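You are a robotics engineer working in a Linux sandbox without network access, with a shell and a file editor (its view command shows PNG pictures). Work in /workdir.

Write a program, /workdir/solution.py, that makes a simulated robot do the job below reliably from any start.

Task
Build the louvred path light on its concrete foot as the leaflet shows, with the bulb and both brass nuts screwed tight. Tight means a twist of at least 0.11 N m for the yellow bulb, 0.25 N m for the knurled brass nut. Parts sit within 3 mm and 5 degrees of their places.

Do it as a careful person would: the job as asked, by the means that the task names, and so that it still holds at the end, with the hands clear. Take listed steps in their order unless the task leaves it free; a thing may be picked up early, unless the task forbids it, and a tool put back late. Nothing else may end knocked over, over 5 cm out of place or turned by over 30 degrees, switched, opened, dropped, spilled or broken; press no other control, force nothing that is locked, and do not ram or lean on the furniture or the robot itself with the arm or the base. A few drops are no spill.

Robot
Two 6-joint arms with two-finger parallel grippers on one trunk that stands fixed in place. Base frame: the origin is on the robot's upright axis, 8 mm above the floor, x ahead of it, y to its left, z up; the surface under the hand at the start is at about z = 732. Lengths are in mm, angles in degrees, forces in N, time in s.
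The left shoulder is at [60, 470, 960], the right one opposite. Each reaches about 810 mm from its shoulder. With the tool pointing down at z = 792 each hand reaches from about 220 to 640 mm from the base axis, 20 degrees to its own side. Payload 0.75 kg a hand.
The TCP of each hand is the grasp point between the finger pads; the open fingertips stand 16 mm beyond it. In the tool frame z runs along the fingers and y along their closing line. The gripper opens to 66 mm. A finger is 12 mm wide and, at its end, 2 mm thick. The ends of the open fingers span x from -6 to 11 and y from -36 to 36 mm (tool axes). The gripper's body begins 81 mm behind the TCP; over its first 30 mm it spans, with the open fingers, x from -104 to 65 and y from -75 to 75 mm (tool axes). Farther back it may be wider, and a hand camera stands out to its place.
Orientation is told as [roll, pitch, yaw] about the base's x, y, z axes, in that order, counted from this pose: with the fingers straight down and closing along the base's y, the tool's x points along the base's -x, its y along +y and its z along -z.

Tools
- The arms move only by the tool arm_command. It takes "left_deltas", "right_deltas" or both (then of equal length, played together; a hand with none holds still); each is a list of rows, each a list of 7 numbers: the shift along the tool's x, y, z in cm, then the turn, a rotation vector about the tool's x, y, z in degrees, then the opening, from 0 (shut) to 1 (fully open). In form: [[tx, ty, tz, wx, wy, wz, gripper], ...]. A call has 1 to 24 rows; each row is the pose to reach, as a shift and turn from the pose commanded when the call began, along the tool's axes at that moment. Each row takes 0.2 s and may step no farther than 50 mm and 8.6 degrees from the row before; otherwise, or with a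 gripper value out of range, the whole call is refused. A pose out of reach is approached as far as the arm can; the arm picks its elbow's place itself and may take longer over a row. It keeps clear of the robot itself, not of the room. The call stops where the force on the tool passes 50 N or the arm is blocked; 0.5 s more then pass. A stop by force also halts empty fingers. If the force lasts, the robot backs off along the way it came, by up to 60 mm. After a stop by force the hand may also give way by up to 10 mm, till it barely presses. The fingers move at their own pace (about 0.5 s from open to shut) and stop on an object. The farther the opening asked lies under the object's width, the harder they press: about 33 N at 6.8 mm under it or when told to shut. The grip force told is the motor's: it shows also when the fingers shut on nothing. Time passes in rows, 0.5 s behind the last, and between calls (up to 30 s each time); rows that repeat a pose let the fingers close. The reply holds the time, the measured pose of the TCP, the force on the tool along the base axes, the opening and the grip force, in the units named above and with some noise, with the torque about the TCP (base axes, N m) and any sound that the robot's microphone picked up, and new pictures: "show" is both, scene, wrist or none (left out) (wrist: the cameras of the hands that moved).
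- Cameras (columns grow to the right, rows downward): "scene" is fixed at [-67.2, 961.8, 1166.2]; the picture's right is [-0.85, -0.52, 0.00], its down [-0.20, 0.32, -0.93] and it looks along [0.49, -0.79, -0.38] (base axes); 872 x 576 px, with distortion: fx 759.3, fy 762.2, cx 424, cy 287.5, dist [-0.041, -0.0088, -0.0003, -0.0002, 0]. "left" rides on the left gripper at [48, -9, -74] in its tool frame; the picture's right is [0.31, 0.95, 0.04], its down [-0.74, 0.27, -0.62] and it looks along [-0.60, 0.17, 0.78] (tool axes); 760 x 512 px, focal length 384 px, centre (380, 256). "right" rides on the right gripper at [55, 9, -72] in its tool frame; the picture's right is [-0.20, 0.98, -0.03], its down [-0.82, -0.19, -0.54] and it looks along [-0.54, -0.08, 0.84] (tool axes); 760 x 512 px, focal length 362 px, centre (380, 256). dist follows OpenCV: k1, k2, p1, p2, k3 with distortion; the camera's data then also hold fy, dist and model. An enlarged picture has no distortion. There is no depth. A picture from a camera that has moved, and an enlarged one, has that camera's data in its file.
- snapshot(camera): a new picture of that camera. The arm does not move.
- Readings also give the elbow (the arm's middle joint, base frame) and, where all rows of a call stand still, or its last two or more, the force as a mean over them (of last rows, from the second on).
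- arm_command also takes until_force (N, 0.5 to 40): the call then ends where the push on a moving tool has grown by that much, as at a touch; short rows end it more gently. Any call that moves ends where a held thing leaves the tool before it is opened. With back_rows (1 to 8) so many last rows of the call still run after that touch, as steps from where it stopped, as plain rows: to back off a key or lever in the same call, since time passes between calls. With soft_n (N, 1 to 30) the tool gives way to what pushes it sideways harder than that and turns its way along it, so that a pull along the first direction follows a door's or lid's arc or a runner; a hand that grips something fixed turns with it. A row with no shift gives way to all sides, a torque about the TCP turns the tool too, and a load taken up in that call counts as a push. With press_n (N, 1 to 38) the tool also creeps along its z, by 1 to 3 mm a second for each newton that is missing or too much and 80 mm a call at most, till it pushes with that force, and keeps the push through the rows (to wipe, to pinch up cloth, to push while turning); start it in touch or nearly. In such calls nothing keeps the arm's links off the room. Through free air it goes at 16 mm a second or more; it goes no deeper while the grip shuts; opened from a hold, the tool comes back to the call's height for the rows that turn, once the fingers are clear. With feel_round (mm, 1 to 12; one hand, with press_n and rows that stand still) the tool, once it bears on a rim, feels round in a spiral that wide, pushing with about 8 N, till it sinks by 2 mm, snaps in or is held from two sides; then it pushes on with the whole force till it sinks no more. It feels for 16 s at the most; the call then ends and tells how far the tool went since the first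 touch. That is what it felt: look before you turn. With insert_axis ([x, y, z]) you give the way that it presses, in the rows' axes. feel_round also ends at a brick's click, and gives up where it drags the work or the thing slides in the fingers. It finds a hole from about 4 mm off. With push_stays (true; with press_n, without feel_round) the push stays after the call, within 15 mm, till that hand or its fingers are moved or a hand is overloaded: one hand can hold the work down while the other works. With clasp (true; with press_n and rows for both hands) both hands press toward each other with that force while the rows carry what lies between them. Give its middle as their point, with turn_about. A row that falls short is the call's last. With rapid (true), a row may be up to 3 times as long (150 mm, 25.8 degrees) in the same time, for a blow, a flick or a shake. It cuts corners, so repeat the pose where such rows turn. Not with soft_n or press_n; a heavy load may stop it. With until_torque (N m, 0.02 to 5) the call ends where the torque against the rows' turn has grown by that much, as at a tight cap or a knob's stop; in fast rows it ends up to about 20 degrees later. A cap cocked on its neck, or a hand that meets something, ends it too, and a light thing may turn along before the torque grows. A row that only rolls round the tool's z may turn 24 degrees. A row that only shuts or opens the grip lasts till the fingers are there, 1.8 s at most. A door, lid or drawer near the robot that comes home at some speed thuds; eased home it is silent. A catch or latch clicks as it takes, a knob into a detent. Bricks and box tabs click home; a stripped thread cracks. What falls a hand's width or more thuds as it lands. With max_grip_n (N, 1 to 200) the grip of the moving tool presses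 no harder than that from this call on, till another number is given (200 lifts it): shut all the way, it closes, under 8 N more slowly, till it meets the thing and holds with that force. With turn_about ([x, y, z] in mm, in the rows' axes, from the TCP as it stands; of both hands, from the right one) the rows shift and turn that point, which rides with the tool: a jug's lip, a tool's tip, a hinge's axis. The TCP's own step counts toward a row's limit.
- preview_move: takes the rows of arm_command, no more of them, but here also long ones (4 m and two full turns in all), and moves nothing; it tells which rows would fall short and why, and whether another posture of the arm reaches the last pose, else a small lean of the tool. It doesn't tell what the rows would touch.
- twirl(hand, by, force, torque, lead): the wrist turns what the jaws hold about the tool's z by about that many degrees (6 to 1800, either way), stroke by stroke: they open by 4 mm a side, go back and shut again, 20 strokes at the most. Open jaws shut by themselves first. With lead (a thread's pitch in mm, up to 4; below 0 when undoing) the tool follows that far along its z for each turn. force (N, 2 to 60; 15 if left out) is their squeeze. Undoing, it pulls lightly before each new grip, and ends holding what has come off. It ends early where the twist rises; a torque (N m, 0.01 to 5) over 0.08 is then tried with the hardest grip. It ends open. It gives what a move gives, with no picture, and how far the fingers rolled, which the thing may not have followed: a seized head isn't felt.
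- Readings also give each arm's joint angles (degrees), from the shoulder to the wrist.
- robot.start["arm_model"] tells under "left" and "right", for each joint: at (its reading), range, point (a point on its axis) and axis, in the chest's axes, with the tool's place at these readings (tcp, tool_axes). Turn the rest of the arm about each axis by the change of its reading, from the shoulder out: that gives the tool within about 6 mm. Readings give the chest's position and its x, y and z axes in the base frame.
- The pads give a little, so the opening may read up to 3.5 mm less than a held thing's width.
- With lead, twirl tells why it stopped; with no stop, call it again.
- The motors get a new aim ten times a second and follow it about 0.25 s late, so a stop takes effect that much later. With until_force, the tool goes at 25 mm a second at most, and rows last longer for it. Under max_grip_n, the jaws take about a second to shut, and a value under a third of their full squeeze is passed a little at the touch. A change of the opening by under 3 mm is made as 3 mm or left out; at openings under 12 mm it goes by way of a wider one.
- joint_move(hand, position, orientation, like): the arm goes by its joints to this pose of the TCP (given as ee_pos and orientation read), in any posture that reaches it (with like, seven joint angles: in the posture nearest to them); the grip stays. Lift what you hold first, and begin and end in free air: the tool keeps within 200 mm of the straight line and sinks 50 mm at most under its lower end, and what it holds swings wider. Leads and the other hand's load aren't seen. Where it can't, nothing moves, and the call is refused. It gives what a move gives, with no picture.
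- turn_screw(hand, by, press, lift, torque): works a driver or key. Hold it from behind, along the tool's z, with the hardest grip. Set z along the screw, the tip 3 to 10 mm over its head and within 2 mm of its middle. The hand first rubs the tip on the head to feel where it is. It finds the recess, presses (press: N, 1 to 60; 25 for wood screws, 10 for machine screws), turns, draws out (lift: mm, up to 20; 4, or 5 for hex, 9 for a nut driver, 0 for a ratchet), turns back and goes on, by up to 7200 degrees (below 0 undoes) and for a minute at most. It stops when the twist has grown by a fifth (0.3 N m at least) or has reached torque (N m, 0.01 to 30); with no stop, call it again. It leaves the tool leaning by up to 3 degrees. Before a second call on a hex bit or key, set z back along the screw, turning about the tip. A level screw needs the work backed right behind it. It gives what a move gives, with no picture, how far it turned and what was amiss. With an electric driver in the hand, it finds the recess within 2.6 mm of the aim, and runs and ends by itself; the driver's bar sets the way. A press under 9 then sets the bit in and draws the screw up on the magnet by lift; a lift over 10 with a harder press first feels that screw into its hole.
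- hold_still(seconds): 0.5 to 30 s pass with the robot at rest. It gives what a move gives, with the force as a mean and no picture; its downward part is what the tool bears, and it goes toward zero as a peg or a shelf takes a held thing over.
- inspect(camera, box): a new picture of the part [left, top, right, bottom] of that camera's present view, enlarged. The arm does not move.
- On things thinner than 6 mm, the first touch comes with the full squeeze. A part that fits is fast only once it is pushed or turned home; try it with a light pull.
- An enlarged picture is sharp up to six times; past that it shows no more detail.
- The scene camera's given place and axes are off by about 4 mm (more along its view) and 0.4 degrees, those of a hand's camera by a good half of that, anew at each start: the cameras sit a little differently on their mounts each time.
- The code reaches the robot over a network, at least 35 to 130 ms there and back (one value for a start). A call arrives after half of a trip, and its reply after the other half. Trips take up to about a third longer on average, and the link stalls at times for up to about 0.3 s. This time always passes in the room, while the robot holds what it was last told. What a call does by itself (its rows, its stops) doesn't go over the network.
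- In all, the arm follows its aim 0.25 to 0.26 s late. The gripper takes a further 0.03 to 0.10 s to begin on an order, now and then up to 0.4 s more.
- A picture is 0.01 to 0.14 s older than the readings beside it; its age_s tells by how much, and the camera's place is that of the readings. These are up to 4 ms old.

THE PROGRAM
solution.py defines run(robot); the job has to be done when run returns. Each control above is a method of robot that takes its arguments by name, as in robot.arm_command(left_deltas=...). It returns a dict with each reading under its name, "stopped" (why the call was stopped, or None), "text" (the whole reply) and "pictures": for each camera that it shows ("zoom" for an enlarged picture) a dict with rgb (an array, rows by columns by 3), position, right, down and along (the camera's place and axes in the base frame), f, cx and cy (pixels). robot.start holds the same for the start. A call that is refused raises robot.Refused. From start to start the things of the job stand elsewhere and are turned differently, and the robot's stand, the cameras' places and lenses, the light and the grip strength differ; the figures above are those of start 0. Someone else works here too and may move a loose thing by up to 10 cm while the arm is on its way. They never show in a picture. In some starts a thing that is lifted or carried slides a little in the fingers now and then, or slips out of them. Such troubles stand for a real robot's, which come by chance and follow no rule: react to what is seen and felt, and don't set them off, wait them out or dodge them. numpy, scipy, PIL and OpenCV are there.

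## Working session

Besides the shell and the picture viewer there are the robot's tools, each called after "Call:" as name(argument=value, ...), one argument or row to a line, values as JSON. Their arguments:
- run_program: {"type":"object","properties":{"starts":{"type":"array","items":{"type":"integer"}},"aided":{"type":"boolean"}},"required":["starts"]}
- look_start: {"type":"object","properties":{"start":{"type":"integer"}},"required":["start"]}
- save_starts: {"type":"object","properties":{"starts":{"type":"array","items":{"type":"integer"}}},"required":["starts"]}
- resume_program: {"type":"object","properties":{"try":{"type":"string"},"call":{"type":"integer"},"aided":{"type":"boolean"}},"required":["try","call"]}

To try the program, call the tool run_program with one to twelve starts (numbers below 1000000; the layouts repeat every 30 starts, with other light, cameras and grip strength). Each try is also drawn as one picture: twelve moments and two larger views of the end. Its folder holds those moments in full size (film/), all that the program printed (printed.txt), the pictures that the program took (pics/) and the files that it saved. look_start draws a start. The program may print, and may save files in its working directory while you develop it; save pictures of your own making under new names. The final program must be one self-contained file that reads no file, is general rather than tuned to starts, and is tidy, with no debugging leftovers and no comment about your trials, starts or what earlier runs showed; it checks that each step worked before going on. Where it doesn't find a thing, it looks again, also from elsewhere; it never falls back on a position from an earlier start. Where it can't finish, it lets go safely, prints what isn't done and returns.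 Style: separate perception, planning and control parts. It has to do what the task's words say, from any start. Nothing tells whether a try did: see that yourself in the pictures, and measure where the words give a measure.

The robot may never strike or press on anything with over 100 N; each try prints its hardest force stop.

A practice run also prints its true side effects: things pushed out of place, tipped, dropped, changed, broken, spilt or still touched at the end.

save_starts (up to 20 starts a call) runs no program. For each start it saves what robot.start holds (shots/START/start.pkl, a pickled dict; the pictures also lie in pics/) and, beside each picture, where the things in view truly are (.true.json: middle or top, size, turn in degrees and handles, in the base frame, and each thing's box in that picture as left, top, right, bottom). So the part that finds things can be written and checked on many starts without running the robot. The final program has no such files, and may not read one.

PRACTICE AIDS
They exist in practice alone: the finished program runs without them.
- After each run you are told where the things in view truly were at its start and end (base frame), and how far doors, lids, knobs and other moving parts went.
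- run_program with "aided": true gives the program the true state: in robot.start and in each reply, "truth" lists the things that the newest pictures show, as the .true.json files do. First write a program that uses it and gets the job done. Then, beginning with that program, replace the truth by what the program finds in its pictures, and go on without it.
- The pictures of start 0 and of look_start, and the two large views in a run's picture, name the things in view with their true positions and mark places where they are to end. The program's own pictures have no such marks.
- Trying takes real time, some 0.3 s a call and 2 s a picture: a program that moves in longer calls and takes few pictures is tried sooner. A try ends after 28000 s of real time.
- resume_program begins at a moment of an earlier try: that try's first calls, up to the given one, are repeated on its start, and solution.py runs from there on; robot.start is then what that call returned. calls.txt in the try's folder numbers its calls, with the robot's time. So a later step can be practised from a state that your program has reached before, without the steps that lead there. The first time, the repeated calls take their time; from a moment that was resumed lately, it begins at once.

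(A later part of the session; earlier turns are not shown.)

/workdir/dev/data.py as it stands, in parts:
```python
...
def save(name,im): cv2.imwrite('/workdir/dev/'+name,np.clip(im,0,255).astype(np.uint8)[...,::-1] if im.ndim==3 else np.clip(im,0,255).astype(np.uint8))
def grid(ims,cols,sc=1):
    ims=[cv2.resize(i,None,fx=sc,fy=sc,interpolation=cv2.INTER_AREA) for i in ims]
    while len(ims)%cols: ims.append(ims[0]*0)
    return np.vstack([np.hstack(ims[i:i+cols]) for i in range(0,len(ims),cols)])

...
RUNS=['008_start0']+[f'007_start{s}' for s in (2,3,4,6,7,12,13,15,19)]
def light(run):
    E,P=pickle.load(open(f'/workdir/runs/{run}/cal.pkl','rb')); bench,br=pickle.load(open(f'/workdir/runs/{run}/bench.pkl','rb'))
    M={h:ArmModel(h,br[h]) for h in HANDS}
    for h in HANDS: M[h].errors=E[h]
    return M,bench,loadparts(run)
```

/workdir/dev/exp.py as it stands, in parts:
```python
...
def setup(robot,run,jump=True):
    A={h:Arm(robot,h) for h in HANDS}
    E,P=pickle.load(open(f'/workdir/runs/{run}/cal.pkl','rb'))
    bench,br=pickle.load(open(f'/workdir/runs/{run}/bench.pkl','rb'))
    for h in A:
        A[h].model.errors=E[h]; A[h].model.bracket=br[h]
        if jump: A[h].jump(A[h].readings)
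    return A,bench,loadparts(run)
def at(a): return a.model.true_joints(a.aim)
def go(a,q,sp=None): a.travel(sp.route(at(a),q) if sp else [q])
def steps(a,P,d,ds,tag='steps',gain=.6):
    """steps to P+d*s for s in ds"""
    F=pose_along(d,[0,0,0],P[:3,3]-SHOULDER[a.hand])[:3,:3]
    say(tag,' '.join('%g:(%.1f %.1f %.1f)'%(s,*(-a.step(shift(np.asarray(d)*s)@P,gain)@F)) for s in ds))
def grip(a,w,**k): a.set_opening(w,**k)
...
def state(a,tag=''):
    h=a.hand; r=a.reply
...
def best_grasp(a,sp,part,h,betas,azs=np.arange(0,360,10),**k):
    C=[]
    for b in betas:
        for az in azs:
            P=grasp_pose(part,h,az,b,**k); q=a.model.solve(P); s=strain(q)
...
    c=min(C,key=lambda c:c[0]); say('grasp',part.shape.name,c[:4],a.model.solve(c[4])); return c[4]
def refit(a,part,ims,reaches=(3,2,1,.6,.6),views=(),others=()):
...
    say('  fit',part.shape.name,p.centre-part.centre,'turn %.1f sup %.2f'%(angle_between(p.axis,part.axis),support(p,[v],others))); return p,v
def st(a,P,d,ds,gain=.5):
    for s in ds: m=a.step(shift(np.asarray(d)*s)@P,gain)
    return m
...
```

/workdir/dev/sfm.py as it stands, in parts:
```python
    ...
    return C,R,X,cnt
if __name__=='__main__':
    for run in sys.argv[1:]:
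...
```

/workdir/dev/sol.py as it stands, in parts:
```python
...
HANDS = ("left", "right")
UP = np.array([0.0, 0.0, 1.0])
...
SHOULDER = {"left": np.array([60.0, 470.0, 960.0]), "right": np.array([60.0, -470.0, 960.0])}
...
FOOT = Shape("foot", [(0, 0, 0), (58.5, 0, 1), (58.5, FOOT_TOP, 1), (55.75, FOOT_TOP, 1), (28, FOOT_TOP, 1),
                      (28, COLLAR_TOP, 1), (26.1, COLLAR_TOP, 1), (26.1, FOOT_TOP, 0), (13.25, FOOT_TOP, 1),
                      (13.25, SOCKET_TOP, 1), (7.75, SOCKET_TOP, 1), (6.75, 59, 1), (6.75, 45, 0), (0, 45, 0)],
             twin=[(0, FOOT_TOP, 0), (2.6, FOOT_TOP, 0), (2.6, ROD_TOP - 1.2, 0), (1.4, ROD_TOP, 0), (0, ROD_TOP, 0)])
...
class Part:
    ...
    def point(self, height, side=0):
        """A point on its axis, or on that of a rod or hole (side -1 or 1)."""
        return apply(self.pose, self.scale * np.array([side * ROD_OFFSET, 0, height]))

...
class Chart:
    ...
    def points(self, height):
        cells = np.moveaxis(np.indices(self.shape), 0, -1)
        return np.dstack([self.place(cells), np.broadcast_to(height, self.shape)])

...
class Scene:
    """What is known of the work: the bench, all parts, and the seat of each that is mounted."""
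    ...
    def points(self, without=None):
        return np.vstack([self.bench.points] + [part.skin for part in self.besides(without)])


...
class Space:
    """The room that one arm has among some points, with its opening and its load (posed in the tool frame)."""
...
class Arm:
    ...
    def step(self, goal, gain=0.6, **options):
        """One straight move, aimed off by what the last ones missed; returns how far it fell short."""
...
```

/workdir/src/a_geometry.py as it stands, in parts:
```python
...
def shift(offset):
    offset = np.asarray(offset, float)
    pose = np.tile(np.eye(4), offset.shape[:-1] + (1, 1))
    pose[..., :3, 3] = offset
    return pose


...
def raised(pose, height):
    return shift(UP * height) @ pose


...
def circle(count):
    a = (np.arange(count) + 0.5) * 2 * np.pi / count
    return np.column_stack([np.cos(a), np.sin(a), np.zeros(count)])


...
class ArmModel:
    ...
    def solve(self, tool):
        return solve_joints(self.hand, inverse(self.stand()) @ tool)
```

```bash
cd /workdir && cat src/d_finding.py src/e_paths.py src/g_control.py
```

```text
# =====================================================================================
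# Perception: finding the parts and the bench
# =====================================================================================

CONVINCING = {"foot": 0.42, "hood": 0.42, "ring": 0.45, "bulb": 0.4, "jar": 0.36, "tube": 0.38, "nut": 0.38}


def log_colours(view):
    """Red, green and blue on a log scale, with the grey of the fingers as white balance."""
    logs = np.log(view.levels[0].astype(np.float32) + 8)
    grey = np.median(np.vstack([logs[~view.clear][::50], np.zeros(3, np.float32)]), 0)
    return cv2.split(logs - (grey - grey.mean()))


def darkness(red, green, blue):
    return -(red + green + blue) / 3


def paleness(red, green, blue):
    return -2 * np.minimum(np.hypot(red - green, green - blue), 0.3)


def yellowness(red, green, blue):
    return np.maximum(np.minimum(red, green) - blue, 0.35) / 2


def woodiness(red, green, blue):
    return np.clip((red - green) / 0.15, -1, 1) * (green - blue > 0.08)


def edginess(red, green, blue):
    lines = blur(np.abs(blur(green, 0.7) - blur(green, 2.0)), 0.8)
    return lines / (lines + 0.04)


def cue_volume(views, cue, chart, heights, known=()):
    """The views' mean cue over the chart at each height, leaving out what the known parts cover."""
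    total = np.zeros((len(heights), *chart.shape, 2), np.float32)
    for view in views:
        seen = view.clear.astype(np.uint8)
        for part in known:
            if (apply(inverse(view.pose), part.centre)[2]) > part.size:
                cv2.fillConvexPoly(seen, cv2.convexHull(view.project(part.skin).astype(np.int32)), 0)
        seen = cv2.erode(seen, None, iterations=2)
        image = np.dstack([cue(*log_colours(view)) * seen, seen]).astype(np.float32)
        for layer, height in zip(total, heights):
            layer += chart.warp(view, image, height)
    return total[..., 0] / (total[..., 1] + 0.5)


def peaks(layer, spacing, count):
    """Cells of the highest local maxima."""
    cells = np.argwhere((layer == ndimage.maximum_filter(layer, spacing)) & (layer > 0))
    return cells[np.argsort(-layer[tuple(cells.T)])[:count]]


def find_board(views, height, scale):
    """The pose of the board's top, with its long side along y."""
    chart = Chart(1)
    wood = cue_volume(views, woodiness, chart, [height])[0]

    def best_at(angle):
        frame = shift(np.r_[chart.CORNER + chart.EXTENT / 2, height]) @ turn("z", angle) @ shift([-400, -600, 0])
        onto = (shift(np.r_[-chart.CORNER, 0]) @ frame)[np.ix_([1, 0], [1, 0, 3])]
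        squared = cv2.warpAffine(wood, onto, (1200, 800), flags=cv2.WARP_INVERSE_MAP)
        cover = cv2.blur(squared, tuple(int(n * scale / 2) * 2 + 1 for n in BOARD_SIZE[1::-1]))
        return cover.max(), angle, frame @ shift([*np.unravel_index(cover.argmax(), cover.shape), 0])

    rough = max(map(best_at, np.arange(-60, 61, 3)))[1]
    return max(map(best_at, rough + np.arange(-3, 3, 0.2)))[2]


def find_leaflet(points, table):
    """The slanted leaflet among the room's points: a pose at its lower edge (z is its normal), and its width."""
    points = points[(points[:, 2] > table + 15) & (points[:, 0] > 520) & (points[:, 0] < 1100) & (points[:, 1] < 560)]
    a, b, c = points[np.random.default_rng(0).integers(len(points), size=(3, 600))]
    normals = unit(np.cross(b - a, c - a))
    close = (np.abs(((points - a[:, None]) * normals[:, None]).sum(2)) < 3) & (norm(normals[:, :2]) > 0.5)[:, None]
    sheet = points[close[close.sum(1).argmax()]]
    normal = np.linalg.svd(sheet - sheet.mean(0))[2][2]
    normal *= np.sign(normal[2])
    pose = pose_along(normal, sheet.mean(0), UP)
    low, high = np.percentile(apply(inverse(pose), sheet)[:, 1], [1, 99])
    width = max(high - low + 30, 830 - (high - low))
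    return pose @ shift([(table - pose[2, 3]) / pose[2, 0], (low + high) / 2, 0]), width


class Bench:
    """What stays put: the table, the board with its pegs, the leaflet and the things around."""

    def __init__(self, views, height, room, scale):
        self.scale, self.top, self.table = scale, height, height - scale * BOARD_SIZE[2]
        self.board = find_board(views, height, scale)
        self.half = scale * BOARD_SIZE[:2] / 2
        self.fixtures = [Part(shape, self.board @ shift([scale * x, scale * y, 0]), scale)
                         for shape, x, y in BOARD_FIXTURES]
        self.leaflet, width = find_leaflet(room, self.table)
        sheet = apply(self.leaflet, lattice(np.arange(0, 320, 8), np.arange(-width / 2, width / 2, 8), [0]))
        rim = np.vstack([lattice(np.linspace(-1, 1, 100), [-1, 1], [0]), lattice([-1, 1], np.linspace(-1, 1, 220), [0])])
        clutter = room[(room[:, 2] > height + 25) & (self.inset(room) < -60) & (room[:, 0] > 300)]
        self.points = np.vstack([sheet, apply(self.board, rim * np.r_[self.half, 0]), clutter]
                                + [fixture.skin for fixture in self.fixtures])

    def inset(self, points):
        """How far the points lie inside the board's edge."""
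        return (self.half - np.abs((points[..., :2] - self.board[:2, 3]) @ self.board[:2, :2])).min(-1)

    def ground(self, points):
        return np.where(self.inset(points) > -1, self.top, self.table)


@dataclass
class Scene:
    """What is known of the work: the bench, all parts, and the seat of each that is mounted."""
    bench: Bench
    parts: list
    mounted: dict = field(default_factory=dict)

    @property
    def foot(self):
        return next(part for part in self.parts if part.shape is FOOT)

    def loose(self):
        return [part for part in self.parts if part not in self.mounted and part.shape is not FOOT]

    def besides(self, part):
        return [other for other in self.parts if other is not part]

    def points(self, without=None):
        return np.vstack([self.bench.points] + [part.skin for part in self.besides(without)])
# =====================================================================================
# Planning: free paths and viewpoints
# =====================================================================================

JOINT_RANGE = np.array([[-110, -40, 30, -100, 12, -168], [110, 66, 158, 100, 121, 168]], float)
FINGER_FACES = [np.unique(ConvexHull(piece).equations.round(6), axis=0) for piece in FINGER_PIECES]
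BODY_CORNERS = np.vstack([lattice(*box.T) for box in BODY_BOXES])
STAND = np.vstack([lattice([80, 120, 158], np.arange(-600, 600, 8), [790, 850])]
                  + [SHOULDER[hand] + radius * circle(24) + UP * z
                     for hand in HANDS for radius, z in ((90, -80), (55, -30), (55, 30))])
TRAVEL_GAP = 18.0


def strain(joints):
    """How awkward a posture is: about 0 in mid-range, 1 at a limit, infinite beyond it."""
    spare = np.nan_to_num(np.minimum(joints - JOINT_RANGE[0], JOINT_RANGE[1] - joints), nan=-1.0)
    return np.where((spare > 0).all(-1), np.exp(-np.abs(spare) / 14).sum(-1), np.inf)


def gripper_distance(points, opening):
    """Distance (rather less than more) of points in the tool frame from the gripper."""
    folded = np.column_stack([points[:, 0], np.abs(points[:, 1]) - opening / 2, points[:, 2], np.ones(len(points))])
    folded = folded[(np.abs(folded[:, :3] - [0, 12, -32]) < [70, 55, 90]).all(1)]
    gaps = [(faces @ folded.T).max(0) for faces in FINGER_FACES]
    gaps += [np.maximum(low - points, points - high).T.max(0) for low, high in BODY_BOXES]
    return np.concatenate(gaps).min(initial=40.0)


def joint_path(hand, start, goal, stride=50.0, swing=16.0, least=1):
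    """Steps from one set of joint angles to another, none longer than the stride or wider than the swing."""
    for count in itertools.count(least):
        path = np.linspace(start, goal, count + 1)
        poses = forward(hand, path)
        steps = inverse(poses[:-1]) @ poses[1:]
        if norm(steps[:, :3, 3]).max() <= stride and norm(rotation_vector(steps)).max() <= swing:
            return list(path[1:])


def straight_path(model, start, goal, stride, swing=6.0):
    """Joint angles along the straight way between two poses of the tool."""
    step = inverse(start) @ goal
    count = int(max(norm(step[:3, 3]) / stride, norm(rotation_vector(step)) / swing)) + 1
    return list(model.solve(np.array([blend(start, goal, (i + 1) / count) for i in range(count)])))


@dataclass
class Space:
    """The room that one arm has among some points, with its opening and its load (posed in the tool frame)."""
    model: ArmModel
    bench: Bench
    points: np.ndarray
    opening: float = FULL_OPENING
    load: Part = None

    def gap(self, tool):
        """The least distance of the gripper and its load from anything."""
        near = apply(inverse(tool), self.points[norm(self.points - apply(tool, [0, 0, -60])) < 210])
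        finger = np.vstack(FINGER_PIECES) + [0, self.opening / 2, 0]
        outline, gaps = [finger, finger * [1, -1, 1], BODY_CORNERS], [gripper_distance(near, self.opening)]
        if self.load:
            outline.append(self.load.skin[::3])
            gaps.append(self.load.distance(near[norm(near - self.load.centre) < self.load.size + 40]).min(initial=40.0))
        outline = apply(tool, np.vstack(outline))
        return min(*gaps, (outline[:, 2] - self.bench.ground(outline)).min())

    def arm_gap(self, joints):
        told = forward(self.model.hand, joints - self.model.errors[:6])
        own = gripper_distance(apply(inverse(told), STAND), FULL_OPENING) - 10
        _, elbow, wrist, tool = self.model.stand() @ np.array(link_poses(self.model.hand, joints))
        offsets = self.points[self.points[:, 2] > min(wrist[2, 3], elbow[2, 3]) - 90] - elbow[:3, 3]
        aside = offsets - np.clip(offsets @ elbow[:3, 0], 0, FOREARM)[:, None] * elbow[:3, 0]
        return min(own, self.gap(tool), (norm(aside) - FOREARM_RADIUS).min(initial=40.0))

    def way_gap(self, tools):
        """The least gap over some poses of the tool; minus infinity if one is out of reach."""
        postures, least = self.model.solve(np.asarray(tools)), np.inf
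        if not np.isfinite(strain(postures)).all():
            return -np.inf
        for joints in postures:
            least = min(least, self.arm_gap(joints))
            if least < 0:
                break
        return least

    def lifted(self, joints, height):
        """The posture with the tool that much higher: straight up where the arm reaches, else by the shoulder."""
        higher = self.model.solve(raised(self.model.tool(joints), height))
        if np.isfinite(strain(higher)):
            return higher
        reach = norm((forward(self.model.hand, joints)[:3, 3] - SHOULDER[self.model.hand])[:2])
        return joints - [0, np.degrees(height / reach), 0, 0, 0, 0]

    def is_free(self, start, goal, gap):
        return all(self.arm_gap(joints) > gap for joints in joint_path(self.model.hand, start, goal, 14, 8))

    def route(self, start, goal):
        """Corners of a low, free way between two postures (up, across, down), or None."""
        ends = (start, goal)
        heights = [self.model.tool(joints)[2, 3] for joints in ends]
        gaps = [min(self.arm_gap(joints) - 1, TRAVEL_GAP / 2) for joints in ends]
        if self.is_free(start, goal, TRAVEL_GAP if np.abs(goal - start).max() > 12 else min(gaps)):
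            return [goal]
        for level in min(heights) + np.arange(20, 330, 20):
            tops = [self.lifted(joints, max(level - height, 0)) for joints, height in zip(ends, heights)]
            if self.is_free(*tops, TRAVEL_GAP) and all(map(self.is_free, ends, tops, gaps)):
                return [*tops, goal]
        return None

    def viewpoints(self, target, distance, directions):
        """Postures from which the camera sees the target ahead of the fingers, best first, for each direction."""
        mount = self.model.mount()
        sight = pose_along(mount[:3, :3] @ [0.0, -0.36, 1.0], mount[:3, 3]) @ shift([0, 0, distance])
        for direction in directions:
            tools = pose_along(-direction, target) @ turn("z", np.arange(0, 360, 15)) @ inverse(sight)
            postures = self.model.solve(tools)
            costs = strain(postures) + 0.5 * (1 + tools[:, 2, 2]) + np.abs(postures[:, 5]) / 600
            order = [i for i in np.argsort(costs) if np.isfinite(costs[i]) and tools[i, 2, 2] < -0.4]
            yield next((postures[i] for i in order if self.arm_gap(postures[i]) > TRAVEL_GAP), None)
# =====================================================================================
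# Control
# =====================================================================================


class Trouble(Exception):
    """A step did not go as planned."""


FRICTION = np.array([0.15, 0.40, 0.45, 0.08, 0.15, 0.15])  # how far each joint trails its command
FRICTION_PER_LOAD = np.array([0.0, 0.10, 0.0, 0.3, 0.3, 0.0])  # and how much farther per N m
SAG_PER_LOAD = np.array([0.0, 0.175, 0.09, 0.75, 0.4, 0.0])
REVERSAL = np.array([0.05, 0.12, 0.12, 0.12, 0.12, 0.12])  # the change of aim over which the lead builds up


class Arm:
    """Drives one arm along true joint paths, making up for its friction and sag."""

    def __init__(self, robot, hand):
        self.robot, self.hand = robot, hand
        self.take(robot.start)
        self.lens = robot.start["pictures"][hand]
        self.command = forward(hand, self.readings)
        self.model = ArmModel(hand, inverse(self.command) @ told_camera(self.lens))
        self.aim, self.lead, self.bias = self.readings, np.zeros(6), np.zeros(6)
        self.opening = FULL_OPENING

    def take(self, reply):
        self.reply = reply
        self.readings = read_joints(reply, self.hand)
        self.width = float(reply[self.hand + "_width"])

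    @property
    def joints(self):
        return self.model.true_joints(self.readings)

    @property
    def tool(self):
        return self.model.tool(self.joints)

    def jump(self, readings):
        """Goes to these joint readings by the robot's own move, after which the command is known."""
        pose = forward(self.hand, readings - SAG_PER_LOAD * gravity_torques(self.hand, readings))
        angles = Rotation.from_matrix((pose @ FINGERS_DOWN)[:3, :3]).as_euler("xyz", degrees=True)
        self.take(self.robot.joint_move(hand=self.hand, position=pose[:3, 3].tolist(), orientation=angles.tolist()))
        self.command, self.aim, self.lead, self.bias = pose, readings, np.zeros(6), np.zeros(6)

    def rows(self, path):
        """Rows of arm_command for a list of true joint angles."""
        rows, start = [], inverse(self.command)
        for joints in path:
            aim = self.model.readings_for(joints)
            load = gravity_torques(self.hand, aim)
            self.aim, self.lead = aim, np.clip(self.lead + (aim - self.aim) / REVERSAL, -1, 1)
            self.command = forward(self.hand, aim + (FRICTION + FRICTION_PER_LOAD * np.abs(load)) * self.lead
                                   - SAG_PER_LOAD * load)
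            step = start @ self.command
            rows.append([*(step[:3, 3] / 10).tolist(), *rotation_vector(step).tolist(), self.opening / FULL_OPENING])
        return rows

    def follow(self, path, **options):
        if not np.isfinite(path).all():
            raise Trouble("out of reach")
        for first in range(0, len(path), 24):
            rows = self.rows(path[first:first + 24])
            self.take(self.robot.arm_command(**{self.hand + "_deltas": rows}, **options))
            if self.reply["stopped"] or "out of reach" in self.reply["text"]:
                raise Trouble(self.reply["stopped"] or "out of reach")

    def travel(self, corners):
        """Moves briskly through free air."""
        path = [self.model.true_joints(self.aim)]
        for corner in corners:
            path += joint_path(self.hand, path[-1], corner, 40, 14) + [corner]
        self.bias = np.zeros(6)
        self.follow(path[1:], rapid=True)

    def step(self, goal, gain=0.6, **options):
        """One straight move, aimed off by what the last ones missed; returns how far it fell short."""
        aimed = shift(goal[:3, 3]) @ twist(self.bias) @ make_pose(goal[:3, :3], np.zeros(3))
        start = self.model.tool(self.model.true_joints(self.aim))
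        self.follow(straight_path(self.model, start, aimed, 8.0, 4.0), **options)
        miss = goal[:3, 3] - self.tool[:3, 3]
        self.bias += np.r_[gain * miss, 0.25 * rotation_vector(goal @ inverse(self.tool))]
        return miss

    def set_opening(self, opening, **options):
        self.opening = float(np.clip(opening, 0, FULL_OPENING))
        self.follow([self.model.true_joints(self.aim)], **options)

    def picture(self, target=None, radius=None):
        """The camera's view, enlarged about a ball of that radius if one is given."""
        if target is None:
            picture = self.robot.snapshot(camera=self.hand)["pictures"][self.hand]
        else:
            local = apply(inverse(self.model.camera(self.readings)), target)
            full = np.array([self.lens["cx"], self.lens["cy"]], float)
            share = np.clip(self.lens["f"] * radius * norm(local) / local[2] ** 2 / full[1], 0.2, 1)
            middle = np.clip(full + self.lens["f"] * local[:2] / local[2], share * full, (2 - share) * full)
            box = np.rint([*(middle - share * full), *(middle + share * full)]).astype(int)
            picture = self.robot.inspect(camera=self.hand, box=box.tolist())["pictures"]["zoom"]
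        return View(picture, self.model, self.width)
```

```bash
cd /workdir && cat src/f_grasps.py dev/data.py dev/exp.py dev/tplan.py solution.py; cat dev/lg dev/build.sh
```

```text
# =====================================================================================
# Planning: grasps, transfers and screwing strokes
# =====================================================================================

APPROACH = 45.0   # the fingers come in straight over this distance
LIFT = 30.0       # and a part leaves and meets the bench straight over this one
HOVER = 22.0      # a part is lined up this far above its guide
LEAST_GAP = 1.2


@dataclass(frozen=True)
class Grip:
    """Where the fingers meet a part, and how far the tool may swing from its axis about their closing line."""
    height: float
    width: float
    depth: float
    swings: tuple
    offset: float = 0.0
    lean: float = 0.0
    spreads: bool = False
    cost: float = 0.0

    def pose(self, scale, swing, ahead=2.5):
        return (shift([0, scale * self.offset, scale * self.height]) @ turn("x", self.lean) @ turn("y", swing)
                @ FINGERS_DOWN @ shift([-ahead, 0, -self.depth]))

    def opening(self, scale, margin):
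        """The opening that leaves each finger that far off the part."""
        return min(scale * self.width + (-2 if self.spreads else 2) * margin, FULL_OPENING)


GRIPS = {
    TUBE: [Grip(19.0, 15.0, 14.0, (0, 90))],
    NUT: [Grip(8.5, 21.4, 13.0, (0, 90))],
    BULB: [Grip(GLOBE_HEIGHT, 2 * GLOBE_RADIUS, 9.0, (0, 140))],
    JAR: [Grip(60.0, 53.2, 10.0, (0, 100)), Grip(28.0, 53.2, 10.0, (110, 180), cost=0.3)],
    HOOD: [Grip(34.5, 17.0, 13.0, (0, 60))],
    # A louvre's skirt is too slanted to pinch: hook under its rim where that stands free, or spread in its hole.
    RING: [Grip(8.4, 39.0, 12.0, (0, 40), offset=side * 46.5, lean=side * -20.0) for side in (-1, 1)]
    + [Grip(13.0, 46.2, 12.0, (0, 20), spreads=True, cost=0.8)],
}


def symmetries(part):
    """The motions that leave a part as it was."""
    if part.shape.has_twins:
        return turn("z", [0, 180])
    spins = turn("z", np.arange(0, 360, 15))
    if part.shape not in (TUBE, NUT):
        return spins
    return np.vstack([spins, shift(UP * part.scale * part.shape.height) @ turn("x", 180) @ spins])


def grasps_of(part):
    """Pairs of a grip and the tool's pose in the part's frame."""
    spins = np.arange(0, 180, 10) if part.shape.has_twins else [0]
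    return [(grip, turn("z", spin) @ grip.pose(part.scale, swing)) for grip in GRIPS[part.shape] for spin in spins
            for swing in range(-170, 181, 10) if grip.swings[0] <= abs(swing) <= grip.swings[1]]


def posture_cost(model, tools):
    tilt = angle_between(tools[..., :3, 2], -UP)
    costs, fair = np.full(tilt.shape, np.inf), tilt < 66
    joints = model.solve(tools[fair])
    costs[fair] = strain(joints) + np.nan_to_num(joints[:, 5] / 300) ** 2 + (tilt[fair] / 65) ** 3
    return costs


def gap_cost(gap):
    return np.inf if gap < LEAST_GAP else 0.12 * max(4.5 - gap, 0) ** 2


@dataclass
class Hold:
    """A hand at a part: where part and tool are, the free pose before it, and the opening on the way."""
    hand: str
    grip: Grip
    pose: np.ndarray
    tool: np.ndarray
    before: np.ndarray
    opening: float
    cost: float


class Holds:
    """The ways for one arm to hold a part, by pose and grasp. Each is checked for room when first wanted.

    The ways lead from each pose to the free pose before it; without them the tool comes along its fingers.
    """

    def __init__(self, space, part, grasps, poses, ways=None, extra=0.0):
        self.space, self.part, self.grasps, self.poses, self.ways = space, part, grasps, np.array(poses), ways
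        self.local = symmetries(part) @ np.array([pose for _, pose in grasps])[:, None]
        own = [grip.cost + gap_cost(1 + gripper_distance(apply(inverse(pose), part.scale * part.shape.skin),
                                                         grip.opening(part.scale, 5))) for grip, pose in grasps]
        self.options = np.array([posture_cost(space.model, pose @ self.local) for pose in self.poses])
        self.options += np.reshape(extra, (-1, 1, 1)) + np.reshape(own, (-1, 1)) / 2
        self.costs = self.options.min(2)
        self.checked = {}

    def confirm(self, place, grasp):
        """The cheapest hold, if it was checked before; else checks it, which may raise its cost, and gives None."""
        key = place, grasp, self.options[place, grasp].argmin()
        if key in self.checked:
            return self.checked[key]
        grip, tool = self.grasps[grasp][0], self.poses[place] @ self.local[key[1:]]
        way = -APPROACH * tool[:3, 2] if self.ways is None else self.ways[place]
        tools = shift(np.linspace(0, way, int(norm(way) / 14) + 2)) @ tool
        gap, opening = -np.inf, None
        for margin in (5.5, 3.2):
            trial = replace(self.space, opening=grip.opening(self.part.scale, margin))
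            room = min(trial.way_gap(tools), margin)
            gap, opening = (room, trial.opening) if room > gap else (gap, opening)
            if not -2 < room < 3.2:
                break
        self.options[key] += gap_cost(gap)
        self.costs[place, grasp] = self.options[place, grasp].min()
        self.checked[key] = Hold(self.space.model.hand, grip, self.poses[place], tool, tools[-1], opening,
                                 self.options[key])
        return None


def cheapest(costs):
    return np.unravel_index(costs.argmin(), costs.shape)


def settled(part):
    """The part's pose, spun (where that changes nothing) so that one closing line of its grasps is level."""
    if part.shape.has_twins or abs(part.axis[2]) > 0.95:
        return part.pose
    return pose_along(part.axis, part.pose[:3, 3], UP)


def resting_poses(scene, part):
    """Poses in which the part can be set down on free patches of the board, with a cost for tight ones."""
    bench, radius, length = scene.bench, part.scale * part.shape.radius, part.scale * part.shape.height
    spots = apply(bench.board, lattice(np.arange(-120, 121, 12), np.arange(-300, 301, 12), [0]))
    points = scene.points(part)
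    room = cKDTree(points[points[:, 2] > bench.top + 2, :2]).query(spots[:, :2])[0] - radius
    room = np.minimum(room, 1.5 * (bench.inset(spots) - min(radius, 22)))
    chosen = []
    for i in np.argsort(-room):
        if room[i] > 7 and all(norm(spots[i] - spots[j]) > 45 for j in chosen):
            chosen.append(i)
    standing = [] if part.shape is BULB else turn("z", np.arange(0, 180, 20) if part.shape.has_twins else [0])
    lying = [] if part.shape.has_twins else (turn("z", np.arange(0, 180 if part.shape in (TUBE, NUT) else 360, 45))
                                             @ shift([length / 2, 0, radius]) @ turn("y", -90))
    options = [(shift(spots[i]) @ pose, cost + 8 / (room[i] - reach)) for i in chosen
               for poses, cost, reach in ((standing, 0, 0), (lying, 1, max(length / 2 - radius, 0)))
               for pose in poses if room[i] - reach > 7]
    return [pose for pose, _ in options], np.array([cost for _, cost in options])


def seat_holds(space, scene, part, seat, grasps):
    """The holds in which a part can be let go at its seat; one that slides down its guide may be let go higher."""
    foot, heights = scene.foot, [seat.height]
    if seat.shape is TUBE:
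        heights = np.arange(seat.height, ROD_TOP - 14, 12.0)
    elif seat.shape is RING:
        heights = seat.entry - np.array([8.0, 6.5, 5.0])
    elif seat.shape in (BULB, NUT):
        heights = [seat.entry - 4]
    start = HOVER + (SOCKET_TOP + BULB.height - 20 if seat.shape is JAR else seat.entry)
    return Holds(space, part, grasps, [seat.pose(foot, height) for height in heights],
                 [foot.scale * (start - height) * foot.axis for height in heights],
                 np.subtract(heights, heights[0]) / 30)


class Itinerary:
    """Plans a part's way to its seat: straight there, or by way of a resting place where it is grasped anew."""

    DETOUR = 1.2
    UNPROVEN = 12.0

    def __init__(self, scene, models, worker, part, seat):
        self.scene, self.worker, self.part, self.seat = scene, worker, part, seat
        self.spaces = {hand: Space(model, scene.bench, scene.points(part)) for hand, model in models.items()}
        self.grasps = grasps_of(part)

    def at_seat(self, grasps):
        return seat_holds(self.spaces[self.worker], self.scene, self.part, self.seat, grasps)

    @cached_property
    def mounts(self):
        return self.at_seat(self.grasps)

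    @cached_property
    def rests(self):
        return resting_poses(self.scene, self.part)

    @cached_property
    def regrasps(self):
        return Holds(self.spaces[self.worker], self.part, self.grasps, self.rests[0])

    @staticmethod
    def straight(picks, mounts):
        """The cheapest pick (if any is wanted) and mount with one grasp, as (cost, pick, mount)."""
        for _ in range(3000):
            costs = mounts.costs + (picks.costs if picks else 0)
            place, grasp = cheapest(costs)
            if not np.isfinite(costs[place, grasp]):
                break
            pick = picks.confirm(0, grasp) if picks else True
            if pick and (mount := mounts.confirm(place, grasp)):
                return costs[place, grasp], pick, mount
        return np.inf, None, None

    def by_rest(self, hand, picks, grasps):
        """The cheapest pick (if any is wanted) and rest, counting the way on from there, as (cost, pick, rest)."""
        poses, tightness = self.rests
        if not poses:
            return np.inf, None, None
        puts = Holds(self.spaces[hand], self.part, grasps, poses, [UP * LIFT] * len(poses), tightness)
        rough = self.UNPROVEN + np.abs(norm(puts.poses[:, :2, 3] - SHOULDER[self.worker][:2]) - 450) / 60
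        for _ in range(4000):
            onward = self.regrasps.costs + (self.mounts.costs.min(0) if self.seat else 0)
            costs = puts.costs + (picks.costs if picks else 0) + np.minimum(onward.min(1), rough)[:, None]
            place, grasp = cheapest(costs)
            if not np.isfinite(costs[place, grasp]):
                break
            pick, again = picks.confirm(0, grasp) if picks else True, onward[place].argmin()
            if not (pick and (put := puts.confirm(place, grasp))):
                continue
            if onward[place, again] > rough[place] or self.regrasps.confirm(place, again) and (
                    not self.seat or self.mounts.confirm(self.mounts.costs[:, again].argmin(), again)):
                return costs[place, grasp] + self.DETOUR, pick, put
        return np.inf, None, None

    def first_leg(self, shunned=()):
        """The pick to begin with and whether it leads straight to the seat; None if the part cannot be grasped."""
        picks = {hand: Holds(space, self.part, self.grasps, [settled(self.part)]) for hand, space in self.spaces.items()}
        for failed in shunned:
            holds = picks[failed.hand]
            tools = (holds.poses[0] @ holds.local)[..., :3, :3]
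            holds.options += 1.5 * np.exp(4 * ((tools * failed.tool[:3, :3]).sum((-1, -2)) - 3))
            holds.costs = holds.options.min(2)
        legs = [(*self.straight(picks[self.worker], self.mounts), True)] if self.seat else []
        if not legs or legs[0][0] > 3.0:
            legs += [(*self.by_rest(hand, holds, self.grasps), False) for hand, holds in picks.items()
                     if np.isfinite(holds.costs).any()]
        cost, pick, _, direct = min(legs, key=lambda leg: leg[0], default=(np.inf, None, None, False))
        return cost, pick, direct


def plan_stroke(space, part, lowest):
    """The tool's poses (in the part's frame) for the best clockwise stroke about a part that sinks to the lowest pose."""
    grip, best = GRIPS[part.shape][0], (0.0, None)
    spins = turn("z", np.arange(360, -360, -5))
    for swing in sorted(range(-55, 56, 5), key=abs):
        if best[0] > 330 / (1 + abs(swing) / 6):
            break
        local = spins @ grip.pose(part.scale, swing, min(abs(swing) / 8, 2.5))
        joints = space.model.solve(part.pose @ local)
        fair = (strain(joints) < 0.85) & (strain(space.model.solve(raised(part.pose @ local, 10))) < 1.2)
        fair &= np.tile([ok and space.way_gap([lowest @ pose, part.pose @ pose]) > 2.5
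                         for ok, pose in zip(fair[:72], local)], 2)
        fair[1:] &= np.abs(np.diff(np.nan_to_num(joints), axis=0)).max(1) < 16
        runs, count = ndimage.label(fair)
        for run in (local[runs == n + 1] for n in range(count)):
            best = max(best, (5 * (len(run) - 1) / (1 + abs(swing) / 6), run), key=lambda option: option[0])
    return best[1]
import pickle, json, glob, time, os, sys
import sol
from sol import *
np.set_printoptions(precision=2,suppress=True,linewidth=170)
def load(run):
    st,log=pickle.load(open(f'/workdir/runs/{run}/log.pkl','rb'))
    models={}
    for h in HANDS:
        B=np.mean([inverse(forward(h,read_joints(e['r'],h)))@told_camera(e['pic']) for e in log if e['h']==h],0); B[:3,:3]=nearest_rotation(B[:3,:3])
        models[h]=ArmModel(h,B)
    views=[View(e['pic'],models[e['h']],e['r'][e['h']+'_width']) for e in log]
    T={}
    for r in [st]+[e['r'] for e in log]:
        for t in r.get('truth',[]):
            if 'size' in t: T[(t['name'],tuple(t['centre']))]=t
    return models,views,list(T.values()),st
def loadcal(run):
    models,views,T,st=load(run)
    E,P=pickle.load(open(f'/workdir/runs/{run}/cal.pkl','rb'))
    for h in HANDS: models[h].errors=E[h]
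    for v in views: v.refresh(); v.mask_fingers()
    return models,views,T,P
def save(name,im): cv2.imwrite('/workdir/dev/'+name,np.clip(im,0,255).astype(np.uint8)[...,::-1] if im.ndim==3 else np.clip(im,0,255).astype(np.uint8))
def grid(ims,cols,sc=1):
    ims=[cv2.resize(i,None,fx=sc,fy=sc,interpolation=cv2.INTER_AREA) for i in ims]
    while len(ims)%cols: ims.append(ims[0]*0)
    return np.vstack([np.hstack(ims[i:i+cols]) for i in range(0,len(ims),cols)])

def draw(v,parts,others=(),crop=None,size=380,gamma=0.75,dots=True):
    """crop round the first part, contour in red"""
    p=crop or parts[0]; c=v.project(p.centre); l=apply(inverse(v.pose),p.centre); r=1.1*v.focal*p.size*norm(l)/l[2]**2; k=size/2/r
    A=np.array([[k,0,size/2-k*c[0]],[0,k,size/2-k*c[1]]]); im=cv2.warpAffine((255*(v.rgb/255.)**gamma).astype(np.uint8),A,(size,size),flags=cv2.INTER_CUBIC)
    for q in parts if dots else ():
        for u in v.project(visible_contour(q,v,[o for o in others if o is not q])[0])*k+A[:,2]:
            u=u.round().astype(int)
            if 0<=u[0]<size and 0<=u[1]<size: im[u[1],u[0]]=(255,0,0); im[u[1],u[0]-1]=(255,0,0)
    return im
def orbit():
    V=pickle.load(open('/workdir/runs/009_start0/views.pkl','rb')); out=[]
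    for v,f in zip(V,sorted(glob.glob('/workdir/runs/009_start0/pics/*zoom.json'))):
        j=json.load(open(f)); j['rgb']=v[3].rgb; out.append((v[0],View(j,v[3].model,66)))
    return out
def loadparts(run):
    S={s.name:s for s in (FOOT,JAR,RING,HOOD,TUBE,NUT,BULB)}
    return [Part(S[n],p,s) for n,p,s in pickle.load(open(f'/workdir/runs/{run}/parts.pkl','rb'))]
RUNS=['008_start0']+[f'007_start{s}' for s in (2,3,4,6,7,12,13,15,19)]
def light(run):
    E,P=pickle.load(open(f'/workdir/runs/{run}/cal.pkl','rb')); bench,br=pickle.load(open(f'/workdir/runs/{run}/bench.pkl','rb'))
    M={h:ArmModel(h,br[h]) for h in HANDS}
    for h in HANDS: M[h].errors=E[h]
    return M,bench,loadparts(run)
import sys; sys.path.insert(0,'/workdir/dev')
import sol, pickle, time
from sol import *
from data import loadparts, draw, grid
np.set_printoptions(precision=2,suppress=True,linewidth=170)
def lean(h,p,tilt,roll=0,side=0):
    return shift(p)@turn('z',heading(np.array(p)-SHOULDER[h])+side)@turn('y',-tilt)@turn('z',roll)@FINGERS_DOWN
def setup(robot,run,jump=True):
    A={h:Arm(robot,h) for h in HANDS}
    E,P=pickle.load(open(f'/workdir/runs/{run}/cal.pkl','rb'))
    bench,br=pickle.load(open(f'/workdir/runs/{run}/bench.pkl','rb'))
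    for h in A:
        A[h].model.errors=E[h]; A[h].model.bracket=br[h]
        if jump: A[h].jump(A[h].readings)
    return A,bench,loadparts(run)
def at(a): return a.model.true_joints(a.aim)
def go(a,q,sp=None): a.travel(sp.route(at(a),q) if sp else [q])
def steps(a,P,d,ds,tag='steps',gain=.6):
    """steps to P+d*s for s in ds"""
    F=pose_along(d,[0,0,0],P[:3,3]-SHOULDER[a.hand])[:3,:3]
    say(tag,' '.join('%g:(%.1f %.1f %.1f)'%(s,*(-a.step(shift(np.asarray(d)*s)@P,gain)@F)) for s in ds))
def grip(a,w,**k): a.set_opening(w,**k)
def say(*x): print(*x,file=open('log.txt','a'))
def state(a,tag=''):
    h=a.hand; r=a.reply
    say(tag,'w',a.width,r[h+'_finger_force'],'F',r[h+'_contact_force'],'T',r[h+'_wrist_torque'],{k:v for k,v in r.items() if 'sound' in k or k=='stopped' and v})
def keep(name,ims,cols=4): ims and cv2.imwrite(name,grid(ims,cols)[...,::-1])
def grasp_pose(part,h,az,beta,depth=12,off=0,roll=0,x=3):
    return part.pose@turn('z',az)@shift(np.array([0,off,h])*part.scale)@turn('x',roll)@turn('y',beta)@FINGERS_DOWN@shift([-x,0,-depth])
def best_grasp(a,sp,part,h,betas,azs=np.arange(0,360,10),**k):
    C=[]
    for b in betas:
        for az in azs:
            P=grasp_pose(part,h,az,b,**k); q=a.model.solve(P); s=strain(q)
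            if np.isfinite(s+strain(a.model.solve(P@shift([0,0,-45])))): g=min(sp.arm_gap(a.model.solve(P@shift([0,0,-d]))) for d in (0,20,45)); C.append((s+abs(q[5])/300+max(0,3-g),g,az,b,P))
    c=min(C,key=lambda c:c[0]); say('grasp',part.shape.name,c[:4],a.model.solve(c[4])); return c[4]
def refit(a,part,ims,reaches=(3,2,1,.6,.6),views=(),others=()):
    v=a.picture(part.centre,part.size*1.3); p=fit_outline(part,[v,*views],reaches,others); ims.append(draw(v,[p],size=300))
    say('  fit',part.shape.name,p.centre-part.centre,'turn %.1f sup %.2f'%(angle_between(p.axis,part.axis),support(p,[v],others))); return p,v
def st(a,P,d,ds,gain=.5):
    for s in ds: m=a.step(shift(np.asarray(d)*s)@P,gain)
    return m
def truth(a,name):
    r=a.robot.snapshot(camera='scene'); return [(t['centre'],t['yaw'],t.get('tilt'),t.get('foot_top_z')) for t in r['truth'] if name in t['name'] and 'size' in t]
from data import *
for run in sys.argv[1:] or RUNS:
    M,bench,parts=light(run); S=Scene(bench,parts); w=min(HANDS,key=lambda h:norm(S.foot.centre-SHOULDER[h])); o=[]; t0=time.time()
    tilt=lambda T:round(float(angle_between(T[:3,2],-UP)))
    for seat in leaflet_seats():
        c=sorted([p for p in S.loose() if p.shape is seat.shape],key=lambda p:norm(p.centre-SHOULDER[w]))
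        if not c: o.append('missing'); continue
        p=c[0]; s=seat.shape.name[0].upper()+':'
        for k in range(4):
            I=Itinerary(S,M,w,p,seat); cost,pick,direct=I.first_leg()
            if pick is None: s+='NONE'; break
            g=[(pick.grip,inverse(p.pose)@pick.tool)]
            if direct: _,_,m=I.straight(None,I.at_seat(g)); d=S.foot.local(m.pose[:3,3])[2]-seat.height; s+=f"{tilt(pick.tool)}{'s'*pick.grip.spreads}>{tilt(m.tool)}({cost:.1f})"+(f'drop{d:.0f}' if d>1 and p.shape is TUBE else ''); break
            _,_,m=I.by_rest(pick.hand,None,g); s+=f'{pick.hand[0]}{tilt(pick.tool)}>{tilt(m.tool)}{"_"*int(m.pose[2,2]<.5)},'; p.pose=m.pose
        if p.shape in (BULB,NUT):
            p.pose=seat.pose(S.foot,seat.entry-3); k=plan_stroke(Space(M[w],bench,S.points(p),GRIPS[p.shape][0].opening(p.scale,3)),p,seat.pose(S.foot)); s+=' nostroke' if k is None else f'[{5*len(k)-5}@{tilt(k[0])}]'
        p.pose=seat.pose(S.foot); S.mounted[p]=seat; o.append(s)
    print(run[4:],w,int(norm((S.foot.centre-SHOULDER[w])[:2])),'%.0fs'%(time.time()-t0),*o,flush=True)
import sys; sys.path.insert(0,'/workdir/dev')
from exp import *
def run(robot):
    A,bench,parts=setup(robot,'007_start7'); L=A['left']; R=A['right']; ims=[]
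    go(R,np.array([0,-10,100,0,80,0.]))
    a=L; i=[p.shape for p in parts].index(FOOT); p=parts[i]; a.opening=38; sp=Space(a.model,bench,parts,a.opening)
    G=best_grasp(a,sp,p,53,(0,-10,-20,-30,10,20,30))
    go(a,a.model.solve(raised(G,60)),sp)
    q,v=refit(a,p,ims); G=shift(q.centre-p.centre)@G; p=q
    st(a,G,UP,(40,22,12,7,3,0)); grip(a,0); state(a)
    for h in (4,8,12,16,20,24):
        m=a.step(raised(G,h),.5); state(a,f'{h} {m}')
    say(truth(a,'foot')); q,v=refit(a,p.at(a.tool@inverse(G)@p.pose),ims)
    for h in (22,18,14,10):
        m=a.step(raised(G,h),.5); state(a,f'{h} {m}')
    G=shift([-25,110,0])@G
    for h in (10,5,2,0,-2,-4):
        m=a.step(raised(G,h),.5); state(a,f'{h} {m}')
    a.bias*=0; a.step(G,0); state(a,'rest'); grip(a,38); steps(a,G,UP,(5,15,40,70)); parts[i],v=refit(a,p.at(shift([-25,110,0])@p.pose),ims,(8,6,4,3,2,1,1))
    keep('m.png',ims,3); pickle.dump([(p.shape.name,p.pose,p.scale) for p in parts],open('parts.pkl','wb'))
    for p in parts: say(p.shape.name,p.centre,p.axis)
#!/bin/bash
# shows the newest run's log
d=${1:-$(ls -d /workdir/runs/* | tail -1)}; sed 's/{}//; s/np.float64//g; s/np.int64//g' $d/log.txt | awk '{gsub(/ +/," ");gsub(/\[ /,"[");gsub(/ \]/,"]")}1'
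rm -f /workdir/dev/m.png; cp $d/m.png /workdir/dev/m.png 2>/dev/null; true
#!/bin/bash
# joins the parts into one file
cd /workdir; out=${1:-dev/sol.py}; python3 - "$out" <<'PY'
import glob,sys
open(sys.argv[1],'w').write('\n\n\n'.join(open(f).read().strip('\n') for f in sorted(glob.glob('src/*.py')))+'\n')
PY
```

```bash
cd /workdir && export OMP_NUM_THREADS=1 OPENBLAS_NUM_THREADS=1 && dev/build.sh && cat > dev/top.py <<'E'
from data import *
def top(bench,parts,k=0.62):
    im=np.full((int(640*k),int(1100*k),3),255,np.uint8)
    px=lambda p:np.rint(np.stack([(700-p[...,1])*k,(800-p[...,0])*k],-1)).astype(np.int32)
    for u in px(bench.points[::2]):
        if 0<=u[0]<im.shape[1] and 0<=u[1]<im.shape[0]: im[u[1],u[0]]=(150,120,80)
    C=dict(foot=(120,120,120),jar=(0,180,220),ring=(0,140,0),hood=(0,0,0),tube=(200,0,200),nut=(200,120,0),bulb=(220,200,0))
    for p in parts:
        cv2.polylines(im,[cv2.convexHull(px(p.skin))],True,C[p.shape.name],2)
        if p.shape.has_twins:
            for s in (-1,1): cv2.circle(im,tuple(map(int,px(p.point(16,s)))),2,C[p.shape.name],-1)
    for h in HANDS:
        for r in (500,575): cv2.circle(im,tuple(map(int,px(SHOULDER[h]))),int(r*k),(255,150,150),1)
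    return im
if __name__=='__main__':
    ims=[]
    for run in RUNS:
        M,b,P=light(run); im=top(b,P,.45); cv2.putText(im,run[4:],(5,20),0,.6,(0,0,0),2); ims.append(im)
    save('m.png',grid(ims,3))
E
cd dev && python3 top.py; cd ..; cat > solution.py <<'E'
import sys; sys.path.insert(0,'/workdir/dev')
from exp import *
def run(robot):
    A,bench,parts=setup(robot,'007_start7'); L=A['left']; R=A['right']; ims=[]
    go(R,np.array([0,-10,100,0,80,0.]))
    a=L; i=[p.shape for p in parts].index(FOOT); p=parts[i]; a.opening=38; S=Scene(bench,parts); sp=Space(a.model,bench,S.points(),a.opening)
    G=best_grasp(a,sp,p,53,(0,-10,-20,-30,10,20,30))
    go(a,a.model.solve(raised(G,60)),sp)
    q,v=refit(a,p,ims); G=shift(q.centre-p.centre)@G; p=q
    st(a,G,UP,(40,22,12,7,3,0)); grip(a,0); state(a)
    b0=a.bias.copy(); a.bias[2]+=15
    for t in np.r_[np.linspace(0,1,12),1,1]:
        m=a.step(shift(t*np.array([-20,90,0]))@G,np.array([.5,.5,0])); state(a,f'{t:.1f} {m} {a.bias}')
    G=shift([-20,90,0])@G
    a.bias=b0; a.step(a.tool,0); state(a,'rest'); grip(a,38); steps(a,a.tool,UP,(5,15,40,70)); parts[i],v=refit(a,p.at(shift([-20,90,0])@p.pose),ims,(8,6,4,3,2,1,1))
    keep('m.png',ims,3)
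E
```

```text
(no output)
```

View /workdir/dev/m.png

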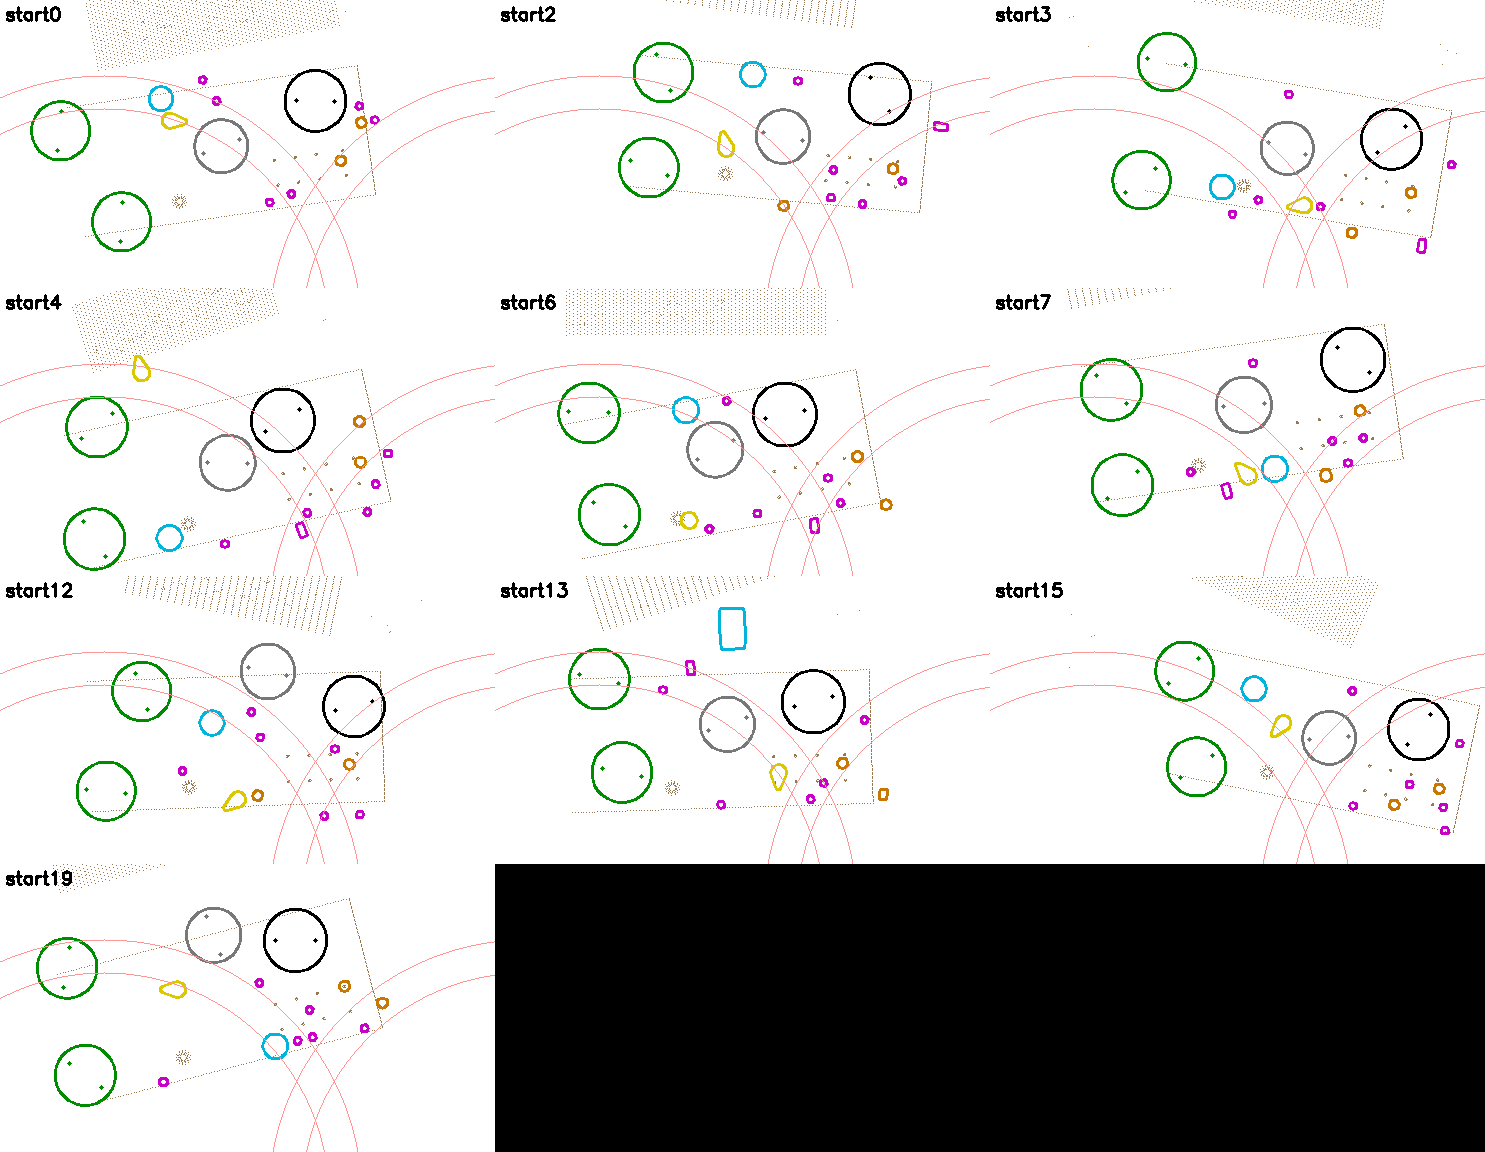

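Call:
run_program(
  starts=[7],
  aided=true,
)

```text
start 7: the program ran to its end; ended at 39 s after 33 calls; force stops 0; side effects: none; picture: runs/021_start7/film.png
truly, at the start (base frame, mm): concrete lamp foot middle [541.0, 142.0, 815.0], turned -85.0 degrees; tinted lamp jar middle [399.0, 71.0, 789.0], turned -133.0 degrees; white spacer tube middle [462.0, -56.0, 758.0], turned -174.0 degrees; white spacer tube middle [390.0, 258.0, 758.0], turned -56.0 degrees; green louvre ring middle [359.0, 410.0, 752.0], turned -47.0 degrees; white spacer tube middle [349.0, 177.0, 739.0], turned -74.0 degrees; white spacer tube middle [633.0, 122.0, 758.0], turned -29.0 degrees; green louvre ring middle [571.0, 437.0, 752.0], turned -133.0 degrees; white spacer tube middle [470.0, -125.0, 758.0], turned 1.0 degrees; white spacer tube middle [414.0, -91.0, 758.0], turned 147.0 degrees; black lamp hood middle [643.0, -101.0, 767.0], turned 52.0 degrees; yellow bulb middle [390.0, 137.0, 758.0], turned 13.0 degrees; knurled brass nut middle [385.0, -43.0, 744.0], turned -50.0 degrees; knurled brass nut middle [530.0, -117.0, 751.0], turned 34.0 degrees; path light board middle [522.0, 149.0, 744.0], turned -81.0 degrees
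truly, at the end (base frame, mm): concrete lamp foot middle [520.0, 232.0, 815.0], turned -84.0 degrees; tinted lamp jar middle [399.0, 71.0, 789.0], turned -133.0 degrees; white spacer tube middle [462.0, -56.0, 758.0], turned -174.0 degrees; white spacer tube middle [390.0, 258.0, 758.0], turned -56.0 degrees; green louvre ring middle [359.0, 410.0, 752.0], turned -47.0 degrees; white spacer tube middle [349.0, 177.0, 739.0], turned -74.0 degrees; white spacer tube middle [633.0, 122.0, 758.0], turned -29.0 degrees; green louvre ring middle [571.0, 437.0, 752.0], turned -133.0 degrees; white spacer tube middle [470.0, -125.0, 758.0], turned 1.0 degrees; white spacer tube middle [414.0, -91.0, 758.0], turned 147.0 degrees; black lamp hood middle [643.0, -101.0, 767.0], turned 52.0 degrees; yellow bulb middle [390.0, 137.0, 758.0], turned 13.0 degrees; knurled brass nut middle [385.0, -43.0, 744.0], turned -50.0 degrees; knurled brass nut middle [530.0, -117.0, 751.0], turned 34.0 degrees; path light board middle [523.0, 149.0, 744.0], turned -81.0 degrees; path light leaflet middle [898.0, 312.0, 864.0], turned -78.0 degrees
```

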